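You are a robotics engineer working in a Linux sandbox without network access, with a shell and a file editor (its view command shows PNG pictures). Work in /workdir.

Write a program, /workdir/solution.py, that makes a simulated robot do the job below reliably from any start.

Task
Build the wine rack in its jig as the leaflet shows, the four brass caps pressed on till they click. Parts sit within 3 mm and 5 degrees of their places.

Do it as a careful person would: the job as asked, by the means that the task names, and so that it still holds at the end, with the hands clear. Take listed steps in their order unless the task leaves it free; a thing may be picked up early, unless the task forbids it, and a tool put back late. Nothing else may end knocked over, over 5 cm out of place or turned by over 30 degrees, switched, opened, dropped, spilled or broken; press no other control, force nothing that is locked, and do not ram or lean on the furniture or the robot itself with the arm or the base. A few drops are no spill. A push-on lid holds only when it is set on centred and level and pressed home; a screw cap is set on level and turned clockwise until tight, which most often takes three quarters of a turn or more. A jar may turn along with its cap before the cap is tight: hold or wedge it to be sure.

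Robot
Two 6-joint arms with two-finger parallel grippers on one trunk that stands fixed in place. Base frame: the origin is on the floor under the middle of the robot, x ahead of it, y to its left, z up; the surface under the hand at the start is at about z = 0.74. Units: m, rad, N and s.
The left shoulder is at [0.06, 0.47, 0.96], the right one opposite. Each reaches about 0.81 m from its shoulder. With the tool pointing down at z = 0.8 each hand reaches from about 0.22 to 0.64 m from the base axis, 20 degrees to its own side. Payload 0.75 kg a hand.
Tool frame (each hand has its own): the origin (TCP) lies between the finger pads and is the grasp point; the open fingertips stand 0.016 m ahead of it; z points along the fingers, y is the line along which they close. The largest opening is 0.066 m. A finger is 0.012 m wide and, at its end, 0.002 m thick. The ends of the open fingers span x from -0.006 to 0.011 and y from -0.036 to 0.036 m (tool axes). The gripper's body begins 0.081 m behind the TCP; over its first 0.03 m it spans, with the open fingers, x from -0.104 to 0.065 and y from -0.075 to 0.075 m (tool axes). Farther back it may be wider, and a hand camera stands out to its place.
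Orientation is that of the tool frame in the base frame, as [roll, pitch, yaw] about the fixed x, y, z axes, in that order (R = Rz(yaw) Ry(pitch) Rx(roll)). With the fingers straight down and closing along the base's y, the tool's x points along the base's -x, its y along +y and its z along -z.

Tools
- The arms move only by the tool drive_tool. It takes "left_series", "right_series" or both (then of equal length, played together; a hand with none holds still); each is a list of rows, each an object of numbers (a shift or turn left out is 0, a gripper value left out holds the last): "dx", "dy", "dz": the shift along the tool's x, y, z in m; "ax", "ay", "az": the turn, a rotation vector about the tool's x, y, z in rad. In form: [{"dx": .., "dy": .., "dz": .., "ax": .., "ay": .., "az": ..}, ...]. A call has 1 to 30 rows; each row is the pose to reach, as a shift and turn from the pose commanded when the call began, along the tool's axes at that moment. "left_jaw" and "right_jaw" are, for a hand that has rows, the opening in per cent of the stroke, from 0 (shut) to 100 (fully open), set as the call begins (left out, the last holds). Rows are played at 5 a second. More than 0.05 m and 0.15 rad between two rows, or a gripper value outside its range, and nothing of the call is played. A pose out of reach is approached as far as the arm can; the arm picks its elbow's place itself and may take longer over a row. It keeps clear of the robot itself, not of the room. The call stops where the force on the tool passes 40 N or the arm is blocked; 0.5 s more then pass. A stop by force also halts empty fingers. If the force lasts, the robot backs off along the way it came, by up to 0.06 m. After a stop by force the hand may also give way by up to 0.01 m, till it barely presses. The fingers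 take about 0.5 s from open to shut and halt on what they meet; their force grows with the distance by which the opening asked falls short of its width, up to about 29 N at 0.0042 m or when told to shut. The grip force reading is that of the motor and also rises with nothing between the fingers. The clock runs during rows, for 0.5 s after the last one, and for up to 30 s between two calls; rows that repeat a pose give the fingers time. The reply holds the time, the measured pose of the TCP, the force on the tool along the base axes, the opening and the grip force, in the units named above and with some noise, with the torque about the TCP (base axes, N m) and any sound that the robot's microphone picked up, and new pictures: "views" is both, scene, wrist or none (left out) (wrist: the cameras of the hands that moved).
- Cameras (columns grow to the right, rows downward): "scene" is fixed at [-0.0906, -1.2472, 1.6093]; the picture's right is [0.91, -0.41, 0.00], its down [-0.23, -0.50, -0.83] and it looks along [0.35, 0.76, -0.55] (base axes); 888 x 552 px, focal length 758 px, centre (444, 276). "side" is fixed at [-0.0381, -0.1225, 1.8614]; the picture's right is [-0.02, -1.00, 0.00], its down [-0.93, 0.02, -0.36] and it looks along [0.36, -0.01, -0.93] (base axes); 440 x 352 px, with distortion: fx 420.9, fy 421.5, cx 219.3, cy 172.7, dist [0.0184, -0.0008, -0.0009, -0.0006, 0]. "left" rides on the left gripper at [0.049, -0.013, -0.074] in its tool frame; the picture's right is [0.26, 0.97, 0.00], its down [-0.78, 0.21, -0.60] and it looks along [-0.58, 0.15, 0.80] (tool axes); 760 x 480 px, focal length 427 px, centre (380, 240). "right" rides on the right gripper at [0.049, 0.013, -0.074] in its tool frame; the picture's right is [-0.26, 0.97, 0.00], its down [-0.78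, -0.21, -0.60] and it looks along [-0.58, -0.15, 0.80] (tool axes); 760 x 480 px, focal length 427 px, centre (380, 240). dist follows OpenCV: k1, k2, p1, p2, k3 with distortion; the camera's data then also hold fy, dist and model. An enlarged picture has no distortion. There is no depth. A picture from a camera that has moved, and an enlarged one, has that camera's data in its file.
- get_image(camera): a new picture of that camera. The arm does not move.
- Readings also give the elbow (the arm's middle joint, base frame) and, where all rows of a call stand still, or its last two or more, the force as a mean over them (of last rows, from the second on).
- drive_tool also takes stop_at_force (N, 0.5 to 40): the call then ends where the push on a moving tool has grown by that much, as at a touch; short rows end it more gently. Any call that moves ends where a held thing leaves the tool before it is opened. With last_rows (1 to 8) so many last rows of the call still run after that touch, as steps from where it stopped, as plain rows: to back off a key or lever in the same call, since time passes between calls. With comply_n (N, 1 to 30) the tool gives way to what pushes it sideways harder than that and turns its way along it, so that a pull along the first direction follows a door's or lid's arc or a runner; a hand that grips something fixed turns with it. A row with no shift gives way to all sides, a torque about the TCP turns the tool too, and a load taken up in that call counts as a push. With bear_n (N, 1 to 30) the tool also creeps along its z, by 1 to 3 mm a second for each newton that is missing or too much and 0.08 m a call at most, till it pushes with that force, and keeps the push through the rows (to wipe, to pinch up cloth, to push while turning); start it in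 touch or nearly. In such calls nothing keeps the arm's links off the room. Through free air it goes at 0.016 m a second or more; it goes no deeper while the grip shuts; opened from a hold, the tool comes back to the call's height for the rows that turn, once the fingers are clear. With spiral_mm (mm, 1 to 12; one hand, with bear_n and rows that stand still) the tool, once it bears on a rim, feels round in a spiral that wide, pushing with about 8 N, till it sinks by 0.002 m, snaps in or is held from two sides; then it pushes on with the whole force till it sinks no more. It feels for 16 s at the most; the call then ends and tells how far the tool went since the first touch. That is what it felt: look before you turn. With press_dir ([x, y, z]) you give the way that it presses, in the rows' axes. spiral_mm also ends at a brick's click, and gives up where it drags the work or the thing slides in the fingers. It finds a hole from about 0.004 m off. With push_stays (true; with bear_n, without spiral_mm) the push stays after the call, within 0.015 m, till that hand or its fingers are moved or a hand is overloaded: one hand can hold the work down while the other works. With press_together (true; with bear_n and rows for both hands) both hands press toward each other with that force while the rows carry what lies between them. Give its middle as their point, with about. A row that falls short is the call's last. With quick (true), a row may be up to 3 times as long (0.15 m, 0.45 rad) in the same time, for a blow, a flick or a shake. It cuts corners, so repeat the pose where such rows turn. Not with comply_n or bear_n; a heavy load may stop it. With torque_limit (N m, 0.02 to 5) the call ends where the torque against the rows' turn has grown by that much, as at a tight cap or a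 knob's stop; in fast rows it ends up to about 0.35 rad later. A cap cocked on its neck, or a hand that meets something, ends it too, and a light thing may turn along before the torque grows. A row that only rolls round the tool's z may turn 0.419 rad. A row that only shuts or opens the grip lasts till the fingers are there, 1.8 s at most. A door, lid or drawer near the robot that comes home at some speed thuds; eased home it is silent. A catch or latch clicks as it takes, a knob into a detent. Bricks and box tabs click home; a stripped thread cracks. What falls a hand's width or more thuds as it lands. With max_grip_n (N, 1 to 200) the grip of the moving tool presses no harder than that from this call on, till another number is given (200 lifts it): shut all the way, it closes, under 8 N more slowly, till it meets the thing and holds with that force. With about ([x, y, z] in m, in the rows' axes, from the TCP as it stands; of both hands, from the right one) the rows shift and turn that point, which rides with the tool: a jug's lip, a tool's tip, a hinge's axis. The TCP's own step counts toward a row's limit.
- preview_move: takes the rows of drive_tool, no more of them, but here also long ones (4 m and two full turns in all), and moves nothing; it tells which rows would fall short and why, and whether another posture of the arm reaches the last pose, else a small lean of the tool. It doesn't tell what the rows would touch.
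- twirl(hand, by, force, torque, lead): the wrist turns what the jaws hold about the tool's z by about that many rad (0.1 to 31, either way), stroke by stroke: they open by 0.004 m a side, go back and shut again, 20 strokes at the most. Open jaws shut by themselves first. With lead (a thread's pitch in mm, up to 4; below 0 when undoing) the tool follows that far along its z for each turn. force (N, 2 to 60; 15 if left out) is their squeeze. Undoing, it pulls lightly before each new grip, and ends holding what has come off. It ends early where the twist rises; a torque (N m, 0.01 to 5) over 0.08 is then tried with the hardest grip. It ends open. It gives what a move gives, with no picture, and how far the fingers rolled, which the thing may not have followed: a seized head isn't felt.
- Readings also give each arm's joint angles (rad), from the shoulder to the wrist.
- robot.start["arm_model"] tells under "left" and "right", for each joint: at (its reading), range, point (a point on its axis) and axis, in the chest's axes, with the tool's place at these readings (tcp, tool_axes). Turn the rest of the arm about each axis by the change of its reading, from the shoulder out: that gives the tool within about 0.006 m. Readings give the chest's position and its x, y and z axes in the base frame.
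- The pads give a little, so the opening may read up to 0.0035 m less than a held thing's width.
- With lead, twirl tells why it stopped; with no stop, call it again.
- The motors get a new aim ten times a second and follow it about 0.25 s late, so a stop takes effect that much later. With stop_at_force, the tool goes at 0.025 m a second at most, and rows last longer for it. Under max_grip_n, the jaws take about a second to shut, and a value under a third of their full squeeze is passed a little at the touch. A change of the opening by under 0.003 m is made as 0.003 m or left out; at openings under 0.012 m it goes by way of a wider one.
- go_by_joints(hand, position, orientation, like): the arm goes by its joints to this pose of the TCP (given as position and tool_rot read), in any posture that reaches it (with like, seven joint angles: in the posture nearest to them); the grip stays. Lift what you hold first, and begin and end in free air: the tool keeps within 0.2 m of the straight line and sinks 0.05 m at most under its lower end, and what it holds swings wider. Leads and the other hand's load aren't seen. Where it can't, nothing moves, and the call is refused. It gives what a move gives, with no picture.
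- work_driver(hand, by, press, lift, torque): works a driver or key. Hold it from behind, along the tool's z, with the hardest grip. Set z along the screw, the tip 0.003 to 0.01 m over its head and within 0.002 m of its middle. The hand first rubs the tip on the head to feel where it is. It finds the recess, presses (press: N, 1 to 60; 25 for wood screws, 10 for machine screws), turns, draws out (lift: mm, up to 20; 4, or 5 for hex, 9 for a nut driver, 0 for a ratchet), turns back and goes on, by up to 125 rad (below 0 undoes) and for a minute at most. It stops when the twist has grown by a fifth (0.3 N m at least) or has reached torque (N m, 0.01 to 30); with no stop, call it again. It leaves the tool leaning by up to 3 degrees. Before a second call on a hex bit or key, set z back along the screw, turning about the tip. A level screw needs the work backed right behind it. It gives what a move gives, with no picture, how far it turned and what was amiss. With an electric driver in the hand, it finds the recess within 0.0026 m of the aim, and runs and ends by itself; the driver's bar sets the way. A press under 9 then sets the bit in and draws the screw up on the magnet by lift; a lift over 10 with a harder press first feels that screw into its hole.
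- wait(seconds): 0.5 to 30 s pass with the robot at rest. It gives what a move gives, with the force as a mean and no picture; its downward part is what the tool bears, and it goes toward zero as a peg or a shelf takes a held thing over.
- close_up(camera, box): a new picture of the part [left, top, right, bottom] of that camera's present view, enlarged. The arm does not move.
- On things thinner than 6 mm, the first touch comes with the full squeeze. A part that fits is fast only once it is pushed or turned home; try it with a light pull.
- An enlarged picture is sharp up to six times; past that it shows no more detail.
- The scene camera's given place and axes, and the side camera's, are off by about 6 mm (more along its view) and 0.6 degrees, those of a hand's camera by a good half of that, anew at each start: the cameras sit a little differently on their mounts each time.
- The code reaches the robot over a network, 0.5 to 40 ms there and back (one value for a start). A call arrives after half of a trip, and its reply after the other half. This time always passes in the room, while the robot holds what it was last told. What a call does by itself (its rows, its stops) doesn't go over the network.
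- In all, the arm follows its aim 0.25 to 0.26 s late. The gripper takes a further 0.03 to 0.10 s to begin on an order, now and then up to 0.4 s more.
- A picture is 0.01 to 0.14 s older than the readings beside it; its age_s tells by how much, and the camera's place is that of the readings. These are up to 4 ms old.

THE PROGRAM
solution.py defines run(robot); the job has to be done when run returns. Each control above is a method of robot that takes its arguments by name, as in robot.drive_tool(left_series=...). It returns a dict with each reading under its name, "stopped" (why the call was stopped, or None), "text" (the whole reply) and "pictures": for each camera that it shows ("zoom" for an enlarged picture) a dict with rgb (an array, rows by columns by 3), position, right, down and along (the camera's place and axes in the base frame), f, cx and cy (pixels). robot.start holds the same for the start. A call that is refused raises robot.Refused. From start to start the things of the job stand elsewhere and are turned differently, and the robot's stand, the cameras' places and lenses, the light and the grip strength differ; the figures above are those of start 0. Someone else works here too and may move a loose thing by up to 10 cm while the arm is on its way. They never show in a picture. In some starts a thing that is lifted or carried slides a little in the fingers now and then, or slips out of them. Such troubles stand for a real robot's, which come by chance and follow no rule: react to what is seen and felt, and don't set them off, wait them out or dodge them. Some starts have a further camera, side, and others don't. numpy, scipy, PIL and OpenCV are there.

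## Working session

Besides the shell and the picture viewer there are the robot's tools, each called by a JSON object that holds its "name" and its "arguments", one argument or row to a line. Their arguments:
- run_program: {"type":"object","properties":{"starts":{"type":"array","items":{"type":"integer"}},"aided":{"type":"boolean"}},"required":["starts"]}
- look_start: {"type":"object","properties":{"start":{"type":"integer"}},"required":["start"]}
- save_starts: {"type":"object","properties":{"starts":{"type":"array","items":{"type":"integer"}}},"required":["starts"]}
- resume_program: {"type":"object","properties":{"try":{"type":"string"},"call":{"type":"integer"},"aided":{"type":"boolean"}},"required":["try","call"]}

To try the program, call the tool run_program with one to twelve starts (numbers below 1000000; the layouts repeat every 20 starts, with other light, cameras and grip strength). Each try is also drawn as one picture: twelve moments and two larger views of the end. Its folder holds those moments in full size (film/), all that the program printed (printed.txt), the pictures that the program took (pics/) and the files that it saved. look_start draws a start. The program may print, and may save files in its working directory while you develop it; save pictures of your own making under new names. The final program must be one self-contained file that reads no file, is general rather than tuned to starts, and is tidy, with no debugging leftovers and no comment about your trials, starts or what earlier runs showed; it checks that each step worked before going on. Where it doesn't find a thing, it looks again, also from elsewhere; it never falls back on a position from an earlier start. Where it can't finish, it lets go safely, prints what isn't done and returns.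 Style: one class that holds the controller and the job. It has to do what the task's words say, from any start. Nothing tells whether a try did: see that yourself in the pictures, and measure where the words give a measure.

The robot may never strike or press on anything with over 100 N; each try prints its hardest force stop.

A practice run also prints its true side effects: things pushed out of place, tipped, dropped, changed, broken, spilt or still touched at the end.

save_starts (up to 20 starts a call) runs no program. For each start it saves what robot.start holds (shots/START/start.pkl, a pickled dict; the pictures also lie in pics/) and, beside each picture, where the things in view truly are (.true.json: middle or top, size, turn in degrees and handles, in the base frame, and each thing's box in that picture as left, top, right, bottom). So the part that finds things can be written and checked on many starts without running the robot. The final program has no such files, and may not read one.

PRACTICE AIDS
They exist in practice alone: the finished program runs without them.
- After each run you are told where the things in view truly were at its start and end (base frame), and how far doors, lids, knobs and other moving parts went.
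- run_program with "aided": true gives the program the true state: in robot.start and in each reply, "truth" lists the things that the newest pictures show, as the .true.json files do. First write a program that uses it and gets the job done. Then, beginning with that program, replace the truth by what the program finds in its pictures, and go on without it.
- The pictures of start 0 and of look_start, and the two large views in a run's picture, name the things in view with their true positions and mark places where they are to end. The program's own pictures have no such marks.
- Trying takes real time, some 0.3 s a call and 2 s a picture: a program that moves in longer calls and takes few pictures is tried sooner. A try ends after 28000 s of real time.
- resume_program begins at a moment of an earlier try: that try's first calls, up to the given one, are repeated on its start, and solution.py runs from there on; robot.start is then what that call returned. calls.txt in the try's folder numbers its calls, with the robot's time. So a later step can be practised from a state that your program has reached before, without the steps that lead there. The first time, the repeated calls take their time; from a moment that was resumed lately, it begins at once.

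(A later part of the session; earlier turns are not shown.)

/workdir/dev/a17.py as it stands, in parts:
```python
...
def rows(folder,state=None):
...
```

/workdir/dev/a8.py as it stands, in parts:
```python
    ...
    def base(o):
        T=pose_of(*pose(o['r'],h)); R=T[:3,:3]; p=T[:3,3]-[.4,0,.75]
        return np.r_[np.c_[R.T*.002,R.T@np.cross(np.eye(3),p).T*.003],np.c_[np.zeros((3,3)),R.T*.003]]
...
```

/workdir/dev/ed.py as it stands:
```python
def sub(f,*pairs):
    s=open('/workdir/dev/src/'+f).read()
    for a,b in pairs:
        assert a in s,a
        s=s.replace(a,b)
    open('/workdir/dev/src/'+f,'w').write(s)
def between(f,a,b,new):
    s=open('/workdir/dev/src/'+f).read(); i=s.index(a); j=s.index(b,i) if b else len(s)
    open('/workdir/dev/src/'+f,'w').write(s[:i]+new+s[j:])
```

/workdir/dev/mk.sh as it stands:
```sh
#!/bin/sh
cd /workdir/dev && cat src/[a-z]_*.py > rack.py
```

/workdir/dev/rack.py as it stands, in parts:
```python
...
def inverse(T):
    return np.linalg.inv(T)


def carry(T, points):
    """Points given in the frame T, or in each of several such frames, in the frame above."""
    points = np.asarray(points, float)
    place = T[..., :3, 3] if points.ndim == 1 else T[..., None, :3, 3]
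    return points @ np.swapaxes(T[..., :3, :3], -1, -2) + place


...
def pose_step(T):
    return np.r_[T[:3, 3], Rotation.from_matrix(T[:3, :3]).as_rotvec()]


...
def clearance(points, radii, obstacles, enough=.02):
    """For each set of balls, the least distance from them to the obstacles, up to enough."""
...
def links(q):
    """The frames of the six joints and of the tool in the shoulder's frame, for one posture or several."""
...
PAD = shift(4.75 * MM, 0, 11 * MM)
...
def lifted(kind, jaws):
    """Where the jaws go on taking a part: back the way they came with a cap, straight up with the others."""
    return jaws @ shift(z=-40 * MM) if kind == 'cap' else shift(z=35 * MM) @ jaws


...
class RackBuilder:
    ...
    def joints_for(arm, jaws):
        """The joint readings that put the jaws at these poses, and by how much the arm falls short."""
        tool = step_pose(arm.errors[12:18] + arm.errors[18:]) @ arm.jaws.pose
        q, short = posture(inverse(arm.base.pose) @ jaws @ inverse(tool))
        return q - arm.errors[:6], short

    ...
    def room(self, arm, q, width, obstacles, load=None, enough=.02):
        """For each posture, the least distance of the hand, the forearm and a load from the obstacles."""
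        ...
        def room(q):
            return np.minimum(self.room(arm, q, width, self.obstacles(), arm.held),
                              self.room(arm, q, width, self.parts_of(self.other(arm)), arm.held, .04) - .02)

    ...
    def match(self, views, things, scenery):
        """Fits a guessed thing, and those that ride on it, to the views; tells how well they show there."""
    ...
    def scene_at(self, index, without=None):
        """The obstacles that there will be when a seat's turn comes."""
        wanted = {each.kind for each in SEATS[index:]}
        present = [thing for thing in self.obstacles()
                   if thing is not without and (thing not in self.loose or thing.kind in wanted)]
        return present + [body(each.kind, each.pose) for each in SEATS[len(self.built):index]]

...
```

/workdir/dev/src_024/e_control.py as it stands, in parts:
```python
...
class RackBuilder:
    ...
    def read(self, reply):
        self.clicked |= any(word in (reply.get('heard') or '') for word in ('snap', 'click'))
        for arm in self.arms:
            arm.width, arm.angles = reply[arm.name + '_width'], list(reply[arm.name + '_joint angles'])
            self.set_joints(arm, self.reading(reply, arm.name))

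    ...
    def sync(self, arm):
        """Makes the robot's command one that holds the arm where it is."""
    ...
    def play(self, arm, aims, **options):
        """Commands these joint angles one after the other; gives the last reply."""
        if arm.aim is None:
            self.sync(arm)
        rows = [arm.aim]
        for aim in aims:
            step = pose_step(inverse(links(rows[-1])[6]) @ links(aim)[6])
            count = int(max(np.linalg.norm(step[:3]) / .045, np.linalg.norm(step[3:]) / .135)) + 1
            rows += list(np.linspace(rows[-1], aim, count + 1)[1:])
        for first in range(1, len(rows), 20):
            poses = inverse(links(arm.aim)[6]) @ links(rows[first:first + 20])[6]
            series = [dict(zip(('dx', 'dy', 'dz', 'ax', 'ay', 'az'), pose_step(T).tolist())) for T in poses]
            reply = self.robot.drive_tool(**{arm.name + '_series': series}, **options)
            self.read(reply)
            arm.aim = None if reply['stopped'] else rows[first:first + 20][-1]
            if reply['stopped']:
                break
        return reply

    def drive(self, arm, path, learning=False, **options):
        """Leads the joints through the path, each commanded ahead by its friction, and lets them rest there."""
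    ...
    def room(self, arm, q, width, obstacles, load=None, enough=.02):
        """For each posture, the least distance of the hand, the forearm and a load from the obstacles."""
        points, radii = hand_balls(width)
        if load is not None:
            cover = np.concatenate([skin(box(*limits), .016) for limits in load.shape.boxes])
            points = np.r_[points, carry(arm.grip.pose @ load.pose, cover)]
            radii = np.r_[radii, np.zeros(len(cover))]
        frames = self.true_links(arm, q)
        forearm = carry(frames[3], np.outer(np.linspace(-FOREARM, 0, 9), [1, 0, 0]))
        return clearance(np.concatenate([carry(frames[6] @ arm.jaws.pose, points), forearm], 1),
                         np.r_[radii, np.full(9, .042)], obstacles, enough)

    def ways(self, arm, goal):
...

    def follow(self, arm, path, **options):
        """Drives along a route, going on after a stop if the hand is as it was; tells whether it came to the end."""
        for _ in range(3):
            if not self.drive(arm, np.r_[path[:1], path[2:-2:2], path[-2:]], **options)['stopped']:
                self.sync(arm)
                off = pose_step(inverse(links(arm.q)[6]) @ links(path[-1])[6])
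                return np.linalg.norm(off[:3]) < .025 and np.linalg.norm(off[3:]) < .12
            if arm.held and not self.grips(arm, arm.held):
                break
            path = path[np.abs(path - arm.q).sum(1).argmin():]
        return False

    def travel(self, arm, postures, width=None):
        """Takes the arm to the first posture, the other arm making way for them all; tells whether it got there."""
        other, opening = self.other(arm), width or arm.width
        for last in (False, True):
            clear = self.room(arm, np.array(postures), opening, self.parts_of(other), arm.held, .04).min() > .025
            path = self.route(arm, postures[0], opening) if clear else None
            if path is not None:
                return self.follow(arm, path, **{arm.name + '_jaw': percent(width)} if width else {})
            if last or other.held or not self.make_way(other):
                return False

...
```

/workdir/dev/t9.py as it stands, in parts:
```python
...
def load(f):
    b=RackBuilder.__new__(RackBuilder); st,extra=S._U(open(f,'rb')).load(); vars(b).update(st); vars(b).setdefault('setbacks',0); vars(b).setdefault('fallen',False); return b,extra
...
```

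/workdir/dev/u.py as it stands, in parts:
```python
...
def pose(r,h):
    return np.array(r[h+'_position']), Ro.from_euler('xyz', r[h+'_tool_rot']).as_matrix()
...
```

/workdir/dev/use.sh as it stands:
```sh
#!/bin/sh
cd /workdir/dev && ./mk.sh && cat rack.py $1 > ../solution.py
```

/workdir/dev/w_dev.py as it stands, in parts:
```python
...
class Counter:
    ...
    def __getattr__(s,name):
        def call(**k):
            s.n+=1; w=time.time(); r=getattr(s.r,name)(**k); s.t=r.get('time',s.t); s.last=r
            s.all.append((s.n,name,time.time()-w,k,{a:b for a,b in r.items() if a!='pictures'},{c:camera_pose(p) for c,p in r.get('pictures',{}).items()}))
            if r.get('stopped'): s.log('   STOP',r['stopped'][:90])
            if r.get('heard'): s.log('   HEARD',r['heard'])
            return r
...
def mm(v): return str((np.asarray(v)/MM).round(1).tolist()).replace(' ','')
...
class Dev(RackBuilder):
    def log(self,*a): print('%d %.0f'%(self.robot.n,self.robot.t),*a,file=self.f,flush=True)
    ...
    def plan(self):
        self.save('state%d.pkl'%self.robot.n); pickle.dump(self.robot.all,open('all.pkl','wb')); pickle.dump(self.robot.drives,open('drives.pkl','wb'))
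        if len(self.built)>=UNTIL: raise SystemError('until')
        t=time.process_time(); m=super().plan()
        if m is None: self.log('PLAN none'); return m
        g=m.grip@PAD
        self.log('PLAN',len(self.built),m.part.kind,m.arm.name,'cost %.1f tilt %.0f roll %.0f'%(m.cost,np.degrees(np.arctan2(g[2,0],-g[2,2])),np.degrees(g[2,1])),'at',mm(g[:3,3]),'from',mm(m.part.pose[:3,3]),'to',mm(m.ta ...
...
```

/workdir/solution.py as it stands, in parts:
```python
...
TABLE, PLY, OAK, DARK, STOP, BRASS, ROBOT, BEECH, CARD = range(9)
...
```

```bash
cd /workdir/runs; grep -h -A1 STOP 01[5-9]*/dbg.txt 02[0-4]*/dbg.txt | grep -v '^--' | cut -c1-130 | sed -E 's/^[0-9]+ [0-9]+ +//; s/row [0-9]+/row N/; s/(left|right) hand/hand/; s/\[.*//' | paste -sd' ' | sed 's/STOP/\nSTOP/g' | sed -E 's/[0-9]+ N/x N/; s/obs True.*/obs True/; s/width.*//; s/(left|right) *$//' | cut -c1-170 | sort | uniq -c | sort -rn; cd /workdir/runs; for d in 024*; do echo $d $(grep -cE 'False|LOSE|failed|STOP' $d/dbg.txt); done; grep -nE 'False|LOSE|STOP|failed|ASIDE|thud|pop' 024_start{19,33,40,42,43,44,45,46,47,48,49}/dbg.txt | cut -c1-170
```

```text
      6 STOP stopped in row N (hand): the held thing left the tool; the commanded pose is now the  take False 
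      6 STOP drive_tool stopped in row N (hand): the force on the tool passed its limit at x N (the readings are from aft dip  
      3 STOP drive_tool stopped in row N (hand): the force on the tool passed its limit at x N (the readings are from af obs True
      2 STOP stopped in row N (hand): the held thing left the tool; the commanded pose is now the take False 
      2 STOP stopped in row N (hand): the held thing left the tool; the commanded pose is now the  travel failed 
      2 STOP drive_tool stopped in row N (hand): the force on the tool passed its limit at x N (the readings are from aft obs True
      1 STOP stopped in row N (hand): the held thing left the tool; the commanded pose is now the travel failed 
      1 STOP stopped in row N (hand): the held thing left the tool; the commanded pose is now the HEARD thud 
      1 STOP stopped in row N (hand): the force on the tool passed its limit at x N (the reading travel failed 
      1 STOP stopped in row N (hand): the force on the tool passed its limit at x N (the reading HEARD thud 
      1 STOP stopped in row N (hand): the force on the tool passed its limit at x N (the reading 
      1 STOP stopped in row N (hand): the force on the tool passed its limit at x N (the readin HEARD pop 
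      1 STOP stopped in row N (hand): the force on the tool passed its limit at x N (the readin 
      1 STOP drive_tool stopped in row N (hand): the held thing left the tool; the commanded pose is now the measured one travel failed 
      1 STOP drive_tool stopped in row N (hand): the force on the tool passed its limit at x N (the readings are from af dip  
      1 
024_start19 11
024_start33 10
024_start40 8
024_start41 116
024_start42 14
024_start43 12
024_start44 11
024_start45 7
024_start46 8
024_start47 8
024_start48 6
024_start49 6
024_start19/dbg.txt:5:19 27   obs False l 0.0mm 0.00d  0.0s
024_start19/dbg.txt:7:25 34   obs False l 0.0mm 0.00d  0.0s
024_start19/dbg.txt:8:28 37   obs False l 0.0mm 0.00d  0.0s
024_start19/dbg.txt:12:43 61   obs False r 0.0mm 0.00d  0.0s
024_start19/dbg.txt:14:49 68   obs False r 0.0mm 0.00d  0.0s
024_start19/dbg.txt:15:52 71   obs False r 0.0mm 0.00d  0.0s
024_start19/dbg.txt:80:164 290  enter False [[-0.7,3.8,0.1],[-0.6,0.3,7.8]]
024_start19/dbg.txt:280:532 893    STOP stopped in row 6 (left hand): the held thing left the tool; the commanded pose is now the 
024_start19/dbg.txt:281:532 893  take False width 0.0
024_start19/dbg.txt:282:532 893  LOSE cross [29.9,271.3,36.0]
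024_start19/dbg.txt:354:675 1145  enter False [[0.6,-0.3,3.2],[0.7,-0.3,2.2]]
024_start33/dbg.txt:5:19 27   obs False l 0.0mm 0.00d  0.0s
024_start33/dbg.txt:7:25 34   obs False l 0.0mm 0.00d  0.0s
024_start33/dbg.txt:8:28 37   obs False l 0.0mm 0.00d  0.0s
024_start33/dbg.txt:12:43 60   obs False r 0.0mm 0.00d  0.0s
024_start33/dbg.txt:14:49 67   obs False r 0.0mm 0.00d  0.0s
024_start33/dbg.txt:15:52 70   obs False r 0.0mm 0.00d  0.0s
024_start33/dbg.txt:139:271 447  enter False [[0.3,1.0,-0.3],[0.1,0.1,7.5]]
024_start33/dbg.txt:144:277 452  enter False [[-0.4,-0.5,7.8],[-0.5,0.8,-0.1]]
024_start33/dbg.txt:258:492 824  enter False [[1.3,-1.5,-0.1],[1.4,-1.6,6.3]]
024_start33/dbg.txt:297:562 932   settle False 2 [[-0.0,-2.3,6.1],[-0.0,-2.2,5.5]]
024_start40/dbg.txt:5:19 28   obs False l 0.0mm 0.00d  0.0s
024_start40/dbg.txt:7:25 34   obs False l 0.0mm 0.00d  0.0s
024_start40/dbg.txt:8:28 38   obs False l 0.0mm 0.00d  0.0s
024_start40/dbg.txt:12:43 61   obs False r 0.0mm 0.00d  0.0s
024_start40/dbg.txt:14:49 68   obs False r 0.0mm 0.00d  0.0s
024_start40/dbg.txt:15:52 71   obs False r 0.0mm 0.00d  0.0s
024_start40/dbg.txt:258:491 855   settle False 2 [[0.1,-0.5,7.3],[0.4,-0.5,9.1]]
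024_start40/dbg.txt:330:620 1049   settle False 2 [[-0.6,0.1,5.9],[-0.3,0.1,6.0]]
024_start42/dbg.txt:5:19 28   obs False l 0.0mm 0.00d  0.1s
024_start42/dbg.txt:6:22 31   obs False l 0.0mm 0.00d  0.2s
024_start42/dbg.txt:7:25 35   obs False l 0.0mm 0.00d  0.0s
024_start42/dbg.txt:8:28 38   obs False l 0.0mm 0.00d  0.1s
024_start42/dbg.txt:12:42 59   obs False r 0.0mm 0.00d  0.0s
024_start42/dbg.txt:14:48 66   obs False r 0.0mm 0.00d  0.0s
024_start42/dbg.txt:15:51 69   obs False r 0.0mm 0.00d  0.0s
024_start42/dbg.txt:67:133 234  take False width 30.0
024_start42/dbg.txt:108:201 344    STOP stopped in row 6 (left hand): the held thing left the tool; the commanded pose is now the 
024_start42/dbg.txt:109:201 344  take False width 0.0
024_start42/dbg.txt:110:201 344  LOSE middle [82.0,288.6,36.7]
024_start42/dbg.txt:119:221 387    STOP stopped in row 5 (left hand): the held thing left the tool; the commanded pose is now the 
024_start42/dbg.txt:120:221 387  take False width 0.0
024_start42/dbg.txt:121:221 387  LOSE middle [82.8,291.6,36.9]
024_start43/dbg.txt:5:19 26   obs False l 0.0mm 0.00d  0.0s
024_start43/dbg.txt:7:25 34   obs False l 0.0mm 0.00d  0.0s
024_start43/dbg.txt:8:28 37   obs False l 0.0mm 0.00d  0.0s
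024_start43/dbg.txt:12:43 60   obs False r 0.0mm 0.00d  0.0s
024_start43/dbg.txt:14:49 67   obs False r 0.0mm 0.00d  0.0s
024_start43/dbg.txt:15:52 70   obs False r 0.0mm 0.00d  0.0s
024_start43/dbg.txt:140:266 441  take False width 30.0
024_start43/dbg.txt:143:269 449  take False width 30.0
024_start43/dbg.txt:167:335 554   obs False l 0.0mm 0.00d part [0.0,-0.0,0.0] [0.0, -0.0, -0.0]  1.3s
024_start43/dbg.txt:300:611 992  enter False [[2.1,-1.3,-1.5],[0.8,-1.4,5.1]]
024_start43/dbg.txt:305:617 997  enter False [[2.2,-0.3,-0.8],[0.9,-0.4,6.3]]
024_start43/dbg.txt:341:680 1098   settle False 2 [[1.6,-2.1,6.2],[1.6,-1.7,4.9]]
024_start44/dbg.txt:5:19 26   obs False l 0.0mm 0.00d  0.0s
024_start44/dbg.txt:7:25 33   obs False l 0.0mm 0.00d  0.0s
024_start44/dbg.txt:8:28 36   obs False l 0.0mm 0.00d  0.0s
024_start44/dbg.txt:12:43 60   obs False r 0.0mm 0.00d  0.0s
024_start44/dbg.txt:14:49 67   obs False r 0.0mm 0.00d  0.0s
024_start44/dbg.txt:15:52 70   obs False r 0.0mm 0.00d  0.0s
024_start44/dbg.txt:43:101 175  enter False [[-0.9,-0.7,1.6],[-1.1,-0.7,3.0]]
024_start44/dbg.txt:48:107 179  enter False [[-0.5,-0.4,2.3],[-1.3,-0.4,2.5]]
024_start44/dbg.txt:222:409 703   obs False r 0.0mm 0.00d part [0.0,-0.0,-0.0] [-0.0, -0.0, 0.0]  0.7s
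024_start44/dbg.txt:223:409 703  LOSE rail [-173.0,-348.0,0.8]
024_start44/dbg.txt:224:409 703  take False width 29.3
024_start45/dbg.txt:5:19 27   obs False l 0.0mm 0.00d  0.0s
024_start45/dbg.txt:7:25 34   obs False l 0.0mm 0.00d  0.0s
024_start45/dbg.txt:8:28 37   obs False l 0.0mm 0.00d  0.0s
024_start45/dbg.txt:12:43 60   obs False r 0.0mm 0.00d  0.0s
024_start45/dbg.txt:14:49 67   obs False r 0.0mm 0.00d  0.0s
024_start45/dbg.txt:15:52 70   obs False r 0.0mm 0.00d  0.0s
024_start45/dbg.txt:326:592 1006  enter False [[-0.3,0.0,1.5],[-0.4,0.0,3.8]]
024_start46/dbg.txt:5:19 27   obs False l 0.0mm 0.00d  0.0s
024_start46/dbg.txt:7:25 34   obs False l 0.0mm 0.00d  0.0s
024_start46/dbg.txt:8:28 37   obs False l 0.0mm 0.00d  0.0s
024_start46/dbg.txt:12:43 60   obs False r 0.0mm 0.00d  0.0s
024_start46/dbg.txt:14:49 67   obs False r 0.0mm 0.00d  0.0s
024_start46/dbg.txt:15:52 70   obs False r 0.0mm 0.00d  0.0s
024_start46/dbg.txt:113:216 356  enter False [[-0.4,-0.5,5.1],[-0.4,-0.1,1.3]]
024_start46/dbg.txt:118:222 360  enter False [[-0.4,-0.7,4.3],[-0.4,-0.4,1.2]]
024_start47/dbg.txt:5:19 27   obs False l 0.0mm 0.00d  0.1s
024_start47/dbg.txt:6:22 30   obs False l 0.0mm 0.00d  0.2s
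024_start47/dbg.txt:7:25 34   obs False l 0.0mm 0.00d  0.0s
024_start47/dbg.txt:8:28 37   obs False l 0.0mm 0.00d  0.1s
024_start47/dbg.txt:12:43 62   obs False r 0.0mm 0.00d  0.0s
024_start47/dbg.txt:14:49 69   obs False r 0.0mm 0.00d  0.0s
024_start47/dbg.txt:15:52 72   obs False r 0.0mm 0.00d  0.0s
024_start47/dbg.txt:301:562 920   settle False 2 [[0.2,-0.8,7.0],[0.2,-0.7,6.5]]
024_start48/dbg.txt:5:19 27   obs False l 0.0mm 0.00d  0.0s
024_start48/dbg.txt:7:25 34   obs False l 0.0mm 0.00d  0.0s
024_start48/dbg.txt:8:28 37   obs False l 0.0mm 0.00d  0.0s
024_start48/dbg.txt:12:43 60   obs False r 0.0mm 0.00d  0.0s
024_start48/dbg.txt:14:49 68   obs False r 0.0mm 0.00d  0.0s
024_start48/dbg.txt:15:52 70   obs False r 0.0mm 0.00d  0.0s
024_start49/dbg.txt:5:19 27   obs False l 0.0mm 0.00d  0.2s
024_start49/dbg.txt:7:25 34   obs False l 0.0mm 0.00d  0.0s
024_start49/dbg.txt:8:28 38   obs False l 0.0mm 0.00d  0.0s
024_start49/dbg.txt:12:42 61   obs False r 0.0mm 0.00d  0.0s
024_start49/dbg.txt:14:48 68   obs False r 0.0mm 0.00d  0.0s
024_start49/dbg.txt:15:51 71   obs False r 0.0mm 0.00d  0.0s
```

```bash
cd /workdir/runs/024_start41; grep -nE 'PLAN|LOSE|STOP|HEARD|failed|ASIDE|LETGO|EXC|END' dbg.txt | cut -c1-170 | sed -n 38,75p; cd /workdir/dev; python3 - <<'E'
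from t9 import *
A=pickle.load(open('../runs/024_start41/all.pkl','rb'))
stops=[n for n,name,w,k,r,c in A if r.get('stopped') and n>745]
for n,name,w,k,r,c in A:
    if any(-4<=n-s<=1 for s in stops) and 'right_position' in r:
        print(n,name,[ (a[0],len(v)) for a,v in k.items() if 'series' in a],'t %.1f'%r['time'],np.round(r['right_position'],3),np.round(r['right_joint angles'],2), (r.get('stopped') or '')[:90])
E
```

```text
478:918 1570    STOP stopped in row 4 (right hand): the force on the tool passed its limit at 44 N (the reading
479:918 1570   travel failed right [ 0.   -0.21 -0.28 -0.1   0.3   0.28]
481:918 1570 PLAN 18 cap right cost 0.6 tilt 36 roll 0 at [0.0,0.0,9.0] from [203.2,-124.3,-8.0] to [104.0,-104.0,143.0] 0.9s
483:922 1575  LOSE cap [203.2,-124.3,-8.0]
503:978 1667 PLAN 18 cap right cost 0.4 tilt -42 roll 0 at [-0.0,0.0,9.1] from [110.8,-158.6,-8.0] to [104.0,-104.0,143.0] 0.4s
505:983 1683  LOSE cap [110.8,-158.6,-8.0]
511:993 1702 PLAN 18 cap right cost 0.1 tilt 24 roll 0 at [-0.0,0.0,8.6] from [111.0,-159.4,-8.0] to [104.0,-104.0,143.0] 0.7s
513:999 1725  LOSE cap [111.0,-159.4,-8.0]
519:1008 1741 PLAN 18 cap right cost 0.1 tilt 24 roll 0 at [-0.0,0.0,8.6] from [110.6,-158.9,-8.0] to [104.0,-104.0,143.0] 0.8s
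521:1011 1749  LOSE cap [110.6,-158.9,-8.0]
541:1068 1839 PLAN 18 cap right cost 0.1 tilt 30 roll 0 at [0.0,0.0,8.8] from [110.8,-158.4,-8.0] to [104.0,-104.0,143.0] 0.7s
543:1072 1851  LOSE cap [110.8,-158.4,-8.0]
545:1075 1858 END built 18 cpu 393
911 drive_tool [('r', 8)] t 1557.3 [ 0.581 -0.116  1.02 ] [0.59 0.62 0.   0.9  0.04 1.05 2.09] 
912 go_by_joints [] t 1558.0 [ 0.581 -0.115  1.021] [0.58 0.62 0.   0.9  0.04 1.05 2.09] 
914 drive_tool [('r', 17)] t 1565.4 [ 0.662 -0.22   1.005] [0.26 0.72 0.   0.84 0.53 1.03 2.12] stopped in row 10 (right hand): the force on the tool passed its limit at 40 N (the readin
915 go_by_joints [] t 1566.1 [ 0.662 -0.219  1.006] [0.26 0.72 0.   0.84 0.53 1.03 2.12] 
916 drive_tool [('r', 11)] t 1567.5 [ 0.667 -0.22   1.004] [0.26 0.72 0.   0.86 0.55 0.99 2.1 ] stopped in row 5 (right hand): the force on the tool passed its limit at 43 N (the reading
917 go_by_joints [] t 1568.3 [ 0.667 -0.22   1.005] [0.26 0.72 0.   0.85 0.55 1.   2.1 ] 
918 drive_tool [('r', 11)] t 1569.5 [ 0.666 -0.22   1.008] [0.26 0.71 0.   0.86 0.54 1.   2.1 ] stopped in row 4 (right hand): the force on the tool passed its limit at 44 N (the reading
919 go_by_joints [] t 1571.3 [ 0.666 -0.221  1.009] [0.26 0.71 0.   0.85 0.54 1.   2.11] 
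```

```bash
cd /workdir/dev; python3 - <<'E'
from ed import *
sub('e_control.py',
("""        \"\"\"Commands these joint angles one after the other; gives the last reply.\"\"\"""",
 """        \"\"\"Commands these joint angles one after the other; gives the last reply. Falling short counts as a stop.\"\"\""""),
("""            self.read(reply)
            arm.aim = None if reply['stopped'] else rows[first:first + 20][-1]
            if reply['stopped']:
                break
        return reply
""","""            self.read(reply)
            arm.aim = rows[first:first + 20][-1]
            if reply['stopped'] or 'out of reach' in reply['text'] or np.abs(arm.aim - arm.q).max() > .25:
                arm.aim = None
                return {**reply, 'stopped': True}
        return reply
"""),
("""        return clearance(np.concatenate([carry(frames[6] @ arm.jaws.pose, points), forearm], 1),
                         np.r_[radii, np.full(9, .042)], obstacles, enough)
""","""        least = clearance(np.concatenate([carry(frames[6] @ arm.jaws.pose, points), forearm], 1),
                          np.r_[radii, np.full(9, .042)], obstacles, enough)
        if arm.base in obstacles:  # The robot keeps off its body by its readings, not by where it truly is.
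            least = np.minimum(least, clearance(carry(arm.base.pose @ links(q)[6], points), radii, [arm.base], enough))
        return least
"""))
between('e_control.py',"    def follow(","    def travel(",'''    def follow(self, arm, path, **options):
        """Drives along a route; tells whether it came to the end."""
        if self.drive(arm, np.r_[path[:1], path[2:-2:2], path[-2:]], **options)['stopped']:
            return False
        self.sync(arm)
        off = pose_step(inverse(links(arm.q)[6]) @ links(path[-1])[6])
        return np.linalg.norm(off[:3]) < .025 and np.linalg.norm(off[3:]) < .12

''')
E
grep -n "stopped" src/*.py; grep -n "self.play(\|self.drive(" src/*.py | wc -l; python3 - <<'E'
import pickle,glob,numpy as np
worst=[]
for f in sorted(glob.glob('/workdir/runs/02[014]*/drives.pkl')):
    for d in pickle.load(open(f,'rb')):
        if d[8] is not None: worst.append((np.abs(d[8]-d[5]).max().round(3),f[14:25],d[0],(d[8]-d[5]).round(2)))
worst.sort(key=lambda r:-r[0])
for w in worst[:8]: print(w)
E
grep -h push /workdir/runs/02[14]*/dbg.txt | grep -oE '\[[-0-9, ]+\]$' | tr -d '[]' | tr ',' '\n' | sort -n | sed -n '1,2p;$p'
```

```text
src/e_control.py:119:            if reply['stopped'] or 'out of reach' in reply['text'] or np.abs(arm.aim - arm.q).max() > .25:
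src/e_control.py:121:                return {**reply, 'stopped': True}
src/e_control.py:133:        if learning and not reply['stopped']:
src/e_control.py:159:            if self.drive(arm, self.line(arm, goal), learning=True)['stopped']:
src/e_control.py:232:        if self.drive(arm, np.r_[path[:1], path[2:-2:2], path[-2:]], **options)['stopped']:
src/h_work.py:225:            if self.play(arm, [aim] * 3)['stopped']:
14
(np.float64(0.072), '020_start32', 555, array([ 0.  , -0.07,  0.07,  0.01, -0.04, -0.03]))
(np.float64(0.054), '024_start33', 478, array([ 0.  , -0.02, -0.05,  0.  ,  0.02,  0.  ]))
(np.float64(0.053), '021_start34', 431, array([-0.  , -0.05,  0.03, -0.01, -0.02,  0.  ]))
(np.float64(0.05), '020_start25', 447, array([-0.  , -0.05,  0.02,  0.01, -0.01, -0.  ]))
(np.float64(0.049), '021_start33', 374, array([ 0.  , -0.05,  0.02, -0.01, -0.01,  0.01]))
(np.float64(0.048), '020_start18', 627, array([-0.  , -0.01, -0.05,  0.  ,  0.01,  0.01]))
(np.float64(0.048), '021_start33', 1602, array([ 0.  , -0.05,  0.02, -0.02, -0.01,  0.02]))
(np.float64(0.047), '021_start22', 414, array([ 0.  , -0.05, -0.01,  0.  , -0.  ,  0.  ]))
 -24
 -21
 63
```

```bash
cd /workdir/dev; cat res.sh; ./use.sh w_dev.py; python3 - <<'E'
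from t9 import *
b,_=load('../runs/024_start41/state727.pkl')
t=time.process_time(); m=b.plan(); print(time.process_time()-t)
g=m.grip@PAD; print(m.arm.name,m.cost,mm(m.part.pose[:3,3]),mm(m.target.pose[:3,3]),(m.part.pose@m.grip)[:3,:3].round(2))
q=b.joints_for(m.arm,np.array([m.part.pose@m.grip,lifted('cap',m.part.pose@m.grip)]))[0]; print(q.round(2),mm(b.room(m.arm,q,.032,b.scene_at(18,m.part))))
E
./res.sh 024_start41 727
```

```text
#!/bin/sh
# res.sh folder call [extra python]
cd /workdir/dev && ./use.sh ${W:-w_dev.py} && printf "RESUME='/workdir/runs/$1/state$2.pkl'\n$3\n" >> ../solution.py
1.079919954
right 0.8208601612630456 [-159.6,-28.3,-9.1] [104.0,-104.0,143.0] [[-0.4   0.87  0.29]
 [ 0.7   0.49 -0.52]
 [-0.59 -0.   -0.81]]
[[ 1.22  0.87  1.39 -0.53  1.32  2.41]
 [ 1.26  0.84  1.31 -0.51  1.43  2.39]] [2.9,2.7]
```

```bash
cd /workdir; sed -i 's/if arm.base in obstacles:  #/if False:  #/' solution.py; python3 - <<'E'
s=open('/workdir/dev/w_dev.py').read()
if 'SHORT' not in s:
    s=s.replace("            if r.get('heard')","            if 'out of reach' in r['text']: s.log('   STOP SHORT',r['text'].split('out of reach')[1][:150].split(chr(10))[0])\n            if r.get('heard')")
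    open('/workdir/dev/w_dev.py','w').write(s)
E
cd dev; ./res.sh 024_start41 727; sed -i 's/if arm.base in obstacles:  #/if False:  #/' ../solution.py; grep -c 'if False:' ../solution.py
```

```text
1
```

{"name": "resume_program", "arguments": {
  "try": "024_start41",
  "call": 727
}}

```text
start 41: the program ran to its end; ended at 1429 s after 134 calls; force stops 0; side effects: none; picture: runs/026_start41/film.png
truly, at the start (base frame, m): oak rail middle [0.315, 0.161, 0.749], turned -94.0 degrees; oak rail middle [0.397, -0.435, 0.749], turned -88.0 degrees; oak cross bar middle [0.484, -0.424, 0.749], turned -88.0 degrees; oak cross bar middle [0.432, 0.197, 0.749], turned -92.0 degrees; dark cross bar middle [0.548, 0.226, 0.749], turned -83.0 degrees; dark key bar middle [0.649, -0.436, 0.749], turned -79.0 degrees; oak rail middle [0.376, 0.181, 0.749], turned -83.0 degrees; oak rail middle [0.315, -0.416, 0.749], turned -96.0 degrees; oak cross bar middle [0.438, -0.384, 0.749], turned -90.0 degrees; oak cross bar middle [0.488, 0.202, 0.749], turned -88.0 degrees; dark cross bar middle [0.554, -0.359, 0.749], turned -102.0 degrees; dark key bar middle [0.6, 0.213, 0.749], turned -91.0 degrees; oak post middle [0.648, 0.09, 0.819], turned 90.0 degrees; oak post middle [0.648, 0.04, 0.819], turned 90.0 degrees; oak post middle [0.648, -0.01, 0.819], turned 90.0 degrees; oak post middle [0.648, -0.06, 0.819], turned 90.0 degrees
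truly, at the end (base frame, m): oak rail middle [0.362, -0.085, 0.881], turned 90.0 degrees; oak rail middle [0.569, -0.085, 0.881], turned 90.0 degrees; oak cross bar middle [0.465, -0.189, 0.881], turned -180.0 degrees; oak cross bar middle [0.465, 0.019, 0.758], turned 0.0 degrees; dark cross bar middle [0.465, -0.085, 0.881], turned -180.0 degrees; dark key bar middle [0.465, -0.085, 0.758], turned 90.0 degrees; oak rail middle [0.361, -0.085, 0.758], turned 90.0 degrees; oak rail middle [0.569, -0.085, 0.758], turned 90.0 degrees; oak cross bar middle [0.465, -0.189, 0.758], turned 180.0 degrees; oak cross bar middle [0.466, 0.019, 0.881], turned 0.0 degrees; dark cross bar middle [0.465, -0.085, 0.758], turned 180.0 degrees; dark key bar middle [0.466, -0.085, 0.881], turned -90.0 degrees; oak post middle [0.57, 0.019, 0.824], turned 75.0 degrees; oak post middle [0.361, 0.019, 0.824], turned -15.0 degrees; oak post middle [0.362, -0.189, 0.824], turned 31.0 degrees; oak post middle [0.569, -0.189, 0.824], turned 165.0 degrees
built 20
```

```bash
cd /workdir/runs/026_start41; cut -c1-170 dbg.txt | grep -v push | head -60
```

```text
727 0 PLAN 18 cap right cost 0.4 tilt 36 roll 0 at [0.0,0.0,9.0] from [-159.6,-28.3,-9.1] to [104.0,-104.0,143.0] 1.0s
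729 1236    STOP SHORT , approached as far as the arm can: row 17 (row 17: the arm would meet the robot's body; short by 0.013 m and 0.0 rad)
729 1236   travel failed right [-0.   -0.02 -0.01  0.    0.03 -0.01]
729 1236  take False width 32.0
729 1236 PLAN 18 cap right cost 0.4 tilt 36 roll 0 at [0.0,0.0,9.0] from [-159.6,-28.3,-9.1] to [104.0,-104.0,143.0] 0.9s
731 1238    STOP SHORT , approached as far as the arm can: row 2 (row 2: the arm would meet the robot's body; short by 0.016 m and 0.017 rad)
731 1238   travel failed right [ 0.   -0.02  0.   -0.    0.01 -0.  ]
731 1238  take False width 32.0
738 1250   obs True l 0.5mm 0.10d  0.4s
741 1254   obs True l 0.1mm 0.08d  0.2s
744 1257   obs False l 0.0mm 0.00d  0.1s
747 1261   obs True l 0.2mm 0.07d  0.2s
750 1265   obs False l 0.0mm 0.00d  0.1s
753 1268   obs True l 0.2mm 0.08d  0.1s
756 1273   obs True l 0.5mm 0.21d  0.3s
762 1284   obs True r 0.3mm 0.13d  0.4s
765 1289   obs True r 0.2mm 0.07d  0.1s
768 1292   obs True r 0.2mm 0.08d  0.1s
771 1296   obs True r 0.2mm 0.07d  0.2s
774 1300   obs False r 0.0mm 0.00d  0.5s
777 1303   obs True r 0.1mm 0.06d  0.2s
780 1307   obs True r 0.3mm 0.09d  0.3s
780 1307 survey [] []
780 1307 PLAN 18 cap right cost 0.6 tilt -42 roll 0 at [-0.0,0.0,9.1] from [-159.5,-27.6,-9.1] to [104.0,-104.0,143.0] 0.9s
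785 1321   obs True r 0.3mm 0.14d part [-1.0,0.6,0.4] [-0.0, 0.0, 0.1]  [sup 0.47 part 26,38/39 fill 0.75] 0.2s
787 1324   settle True 2 [[0.6,1.2,1.2],[0.6,1.2,1.2]]
789 1326   settle True 2 [[-0.3,-0.0,0.8],[-0.3,-0.0,0.8]]
792 1330   obs True r 0.3mm 0.12d part [0.4,-0.1,-1.5] [0.0, -0.8, -0.0]  [sup 0.47 part 24,45/47 fill 0.46] 0.2s
792 1330  take True width 20.4
798 1344  watcher True [4.8,250.3,139.5] 0.2s
800 1344   obs True r 0.3mm 0.08d l 0.7mm 0.31d part [0.0,-0.0,0.3] [0.1, -0.0, -0.1]  [sup 0.63 part 39,57/64 fill 0.78] 0.3s
802 1347   settle True 2 [[-0.9,0.8,-0.2],[-0.9,0.8,-0.2]]
804 1347   obs True r 0.1mm 0.05d l 0.1mm 0.08d part [0.0,0.0,-0.1] [0.0, 0.1, -0.0]  [sup 0.60 part 36,53/63 fill 0.77] 0.3s
804 1347   dip [[-0.9,1.1,-6.4],[-0.9,1.1,-6.4]]
805 1350   dip [[-0.8,-0.4,3.2],[-0.8,-0.4,3.2]]
807 1350   obs True r 0.2mm 0.07d l 0.1mm 0.04d part [-0.2,-0.1,0.4] [-0.0, -0.0, 0.1]  [sup 0.60 part 37,58/62 fill 0.76] 0.8s
807 1350  enter True [[-0.8,-0.3,3.4],[-0.8,-0.3,3.4]]
810 1352   obs True r 0.3mm 0.08d l 0.1mm 0.07d part [0.0,0.0,0.0] [-0.0, 0.0, 0.0]  [sup 0.59 part 37,58/63 fill 0.74] 0.7s
810 1352  lower True [[-0.9,-0.6,-0.5],[-0.9,-0.6,-0.5]]
814 1356   obs True r 0.3mm 0.04d l 0.1mm 0.06d part [0.5,1.0,-0.2] [0.6, -0.0, -0.1]  [sup 0.64 part 57,78/85 fill 0.73] 0.8s
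817 1361   settle True 2 [[-0.1,0.3,0.0],[-0.1,0.3,0.0]]
818 1362   levers [0.0, -0.57, -0.34, -0.13, -0.01, -0.0]
821 1366    HEARD snap
822 1368  press True
822 1368  release True [0.0,-0.0,-2.0]
822 1368 PLAN 19 cap right cost 0.9 tilt -48 roll 0 at [0.0,0.0,9.1] from [203.3,-124.4,-8.4] to [104.0,104.0,143.0] 0.4s
826 1378   obs True r 0.1mm 0.07d part [0.7,0.8,0.2] [0.0, -0.0, -0.3]  [sup 0.63 part 27,33/38 fill 0.91] 0.2s
827 1379   settle True 1 [[0.1,1.1,0.9],[0.1,1.1,0.9]]
828 1381   settle True 1 [[0.3,0.1,0.2],[0.3,0.1,0.2]]
831 1384   obs True r 0.2mm 0.10d part [-1.1,-0.1,0.7] [-0.0, 0.1, 0.0]  [sup 0.59 part 23,34/43 fill 0.89] 0.2s
831 1384  take True width 20.6
839 1404  watcher True [37.4,204.8,119.0] 0.3s
841 1404   obs True r 0.5mm 0.06d l 0.9mm 0.25d part [0.5,0.1,-1.1] [-0.1, -0.3, 0.1]  [sup 0.59 part 58,82/90 fill 0.84] 0.5s
842 1406   settle True 1 [[-0.9,-0.2,-1.7],[-0.9,-0.2,-1.7]]
844 1406   obs True r 0.6mm 0.05d l 0.1mm 0.03d part [0.2,-0.1,-0.3] [0.0, 0.1, 0.0]  [sup 0.59 part 60,87/92 fill 0.83] 0.6s
844 1406   dip [[-0.8,-0.2,-7.3],[-0.8,-0.2,-7.3]]
845 1409   dip [[-1.1,-0.3,6.0],[-1.1,-0.3,6.0]]
847 1409   obs True r 0.3mm 0.08d l 0.1mm 0.04d part [-0.3,-0.1,0.4] [-0.0, 0.0, -0.0]  [sup 0.56 part 60,86/88 fill 0.83] 1.3s
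847 1409  enter True [[-0.9,-0.5,5.9],[-0.9,-0.5,5.9]]
847 1409  lower True [[-0.9,-0.5,-0.1],[-0.9,-0.5,-0.1]]
```

```bash
cd /workdir/dev; ./use.sh w_dev.py; cat > a48.py <<'E'
import pickle,glob,collections,numpy as np,re
keys=collections.Counter(); lines=collections.Counter()
for f in sorted(glob.glob('../runs/02*/all.pkl'))+sorted(glob.glob('../runs/01[89]*/all.pkl')):
    try: A=pickle.load(open(f,'rb'))
    except Exception as e: continue
    for row in A:
        n,name,w,k,r=row[:5]
        for l in r['text'].split('\n'):
            if re.match(r'(time|left_|right_|chest )',l): continue
            lines[name,re.sub(r'left|right','H',re.sub(r'-?[\d.]+(e-?\d+)?','#',l))[:150]]+=1
for k,v in lines.most_common(): print(v,k)
E
python3 a48.py; cd ../runs; grep -h -A3 'left the tool' 0[12]*/dbg.txt | grep LOSE | awk '{print $4}' | sort | uniq -c; grep -l 'left the tool' 0[12]*/dbg.txt | tr '\n' ' '
```

```text
21459 ('drive_tool', "H joints allow a turn about the tool's z of: [#, #]")
8865 ('get_image', 'taken')
4440 ('close_up', '# times; it has an f, cx and cy of its own')
1053 ('drive_tool', 'stops so far: #, the hardest at # N')
150 ('drive_tool', 'heard: snap')
120 ('go_by_joints', 'stops so far: #, the hardest at # N')
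17 ('drive_tool', 'stopped in row # (H hand): the force on the tool passed its limit at # N (the readings are from after the stop); the commanded pose is now the measure')
13 ('drive_tool', 'stopped in row # (H hand): the held thing H the tool; the commanded pose is now the measured one')
5 ('drive_tool', "H hand out of reach, approached as far as the arm can: row # (row #: the arm would meet the robot's body; short by # m and # rad)")
2 ('drive_tool', 'heard: thud')
2 ('drive_tool', 'H hand out of reach, approached as far as the arm can: row # (row #: joint # at its end (# is at the shoulder); short by # m and # rad)')
1 ('drive_tool', 'heard: pop')
      3 cross
      2 key
      6 middle
      2 rail
019_start15/dbg.txt 020_start36/dbg.txt 021_start23/dbg.txt 021_start29/dbg.txt 021_start36/dbg.txt 023_start36/dbg.txt 024_start19/dbg.txt 024_start42/dbg.txt 
```

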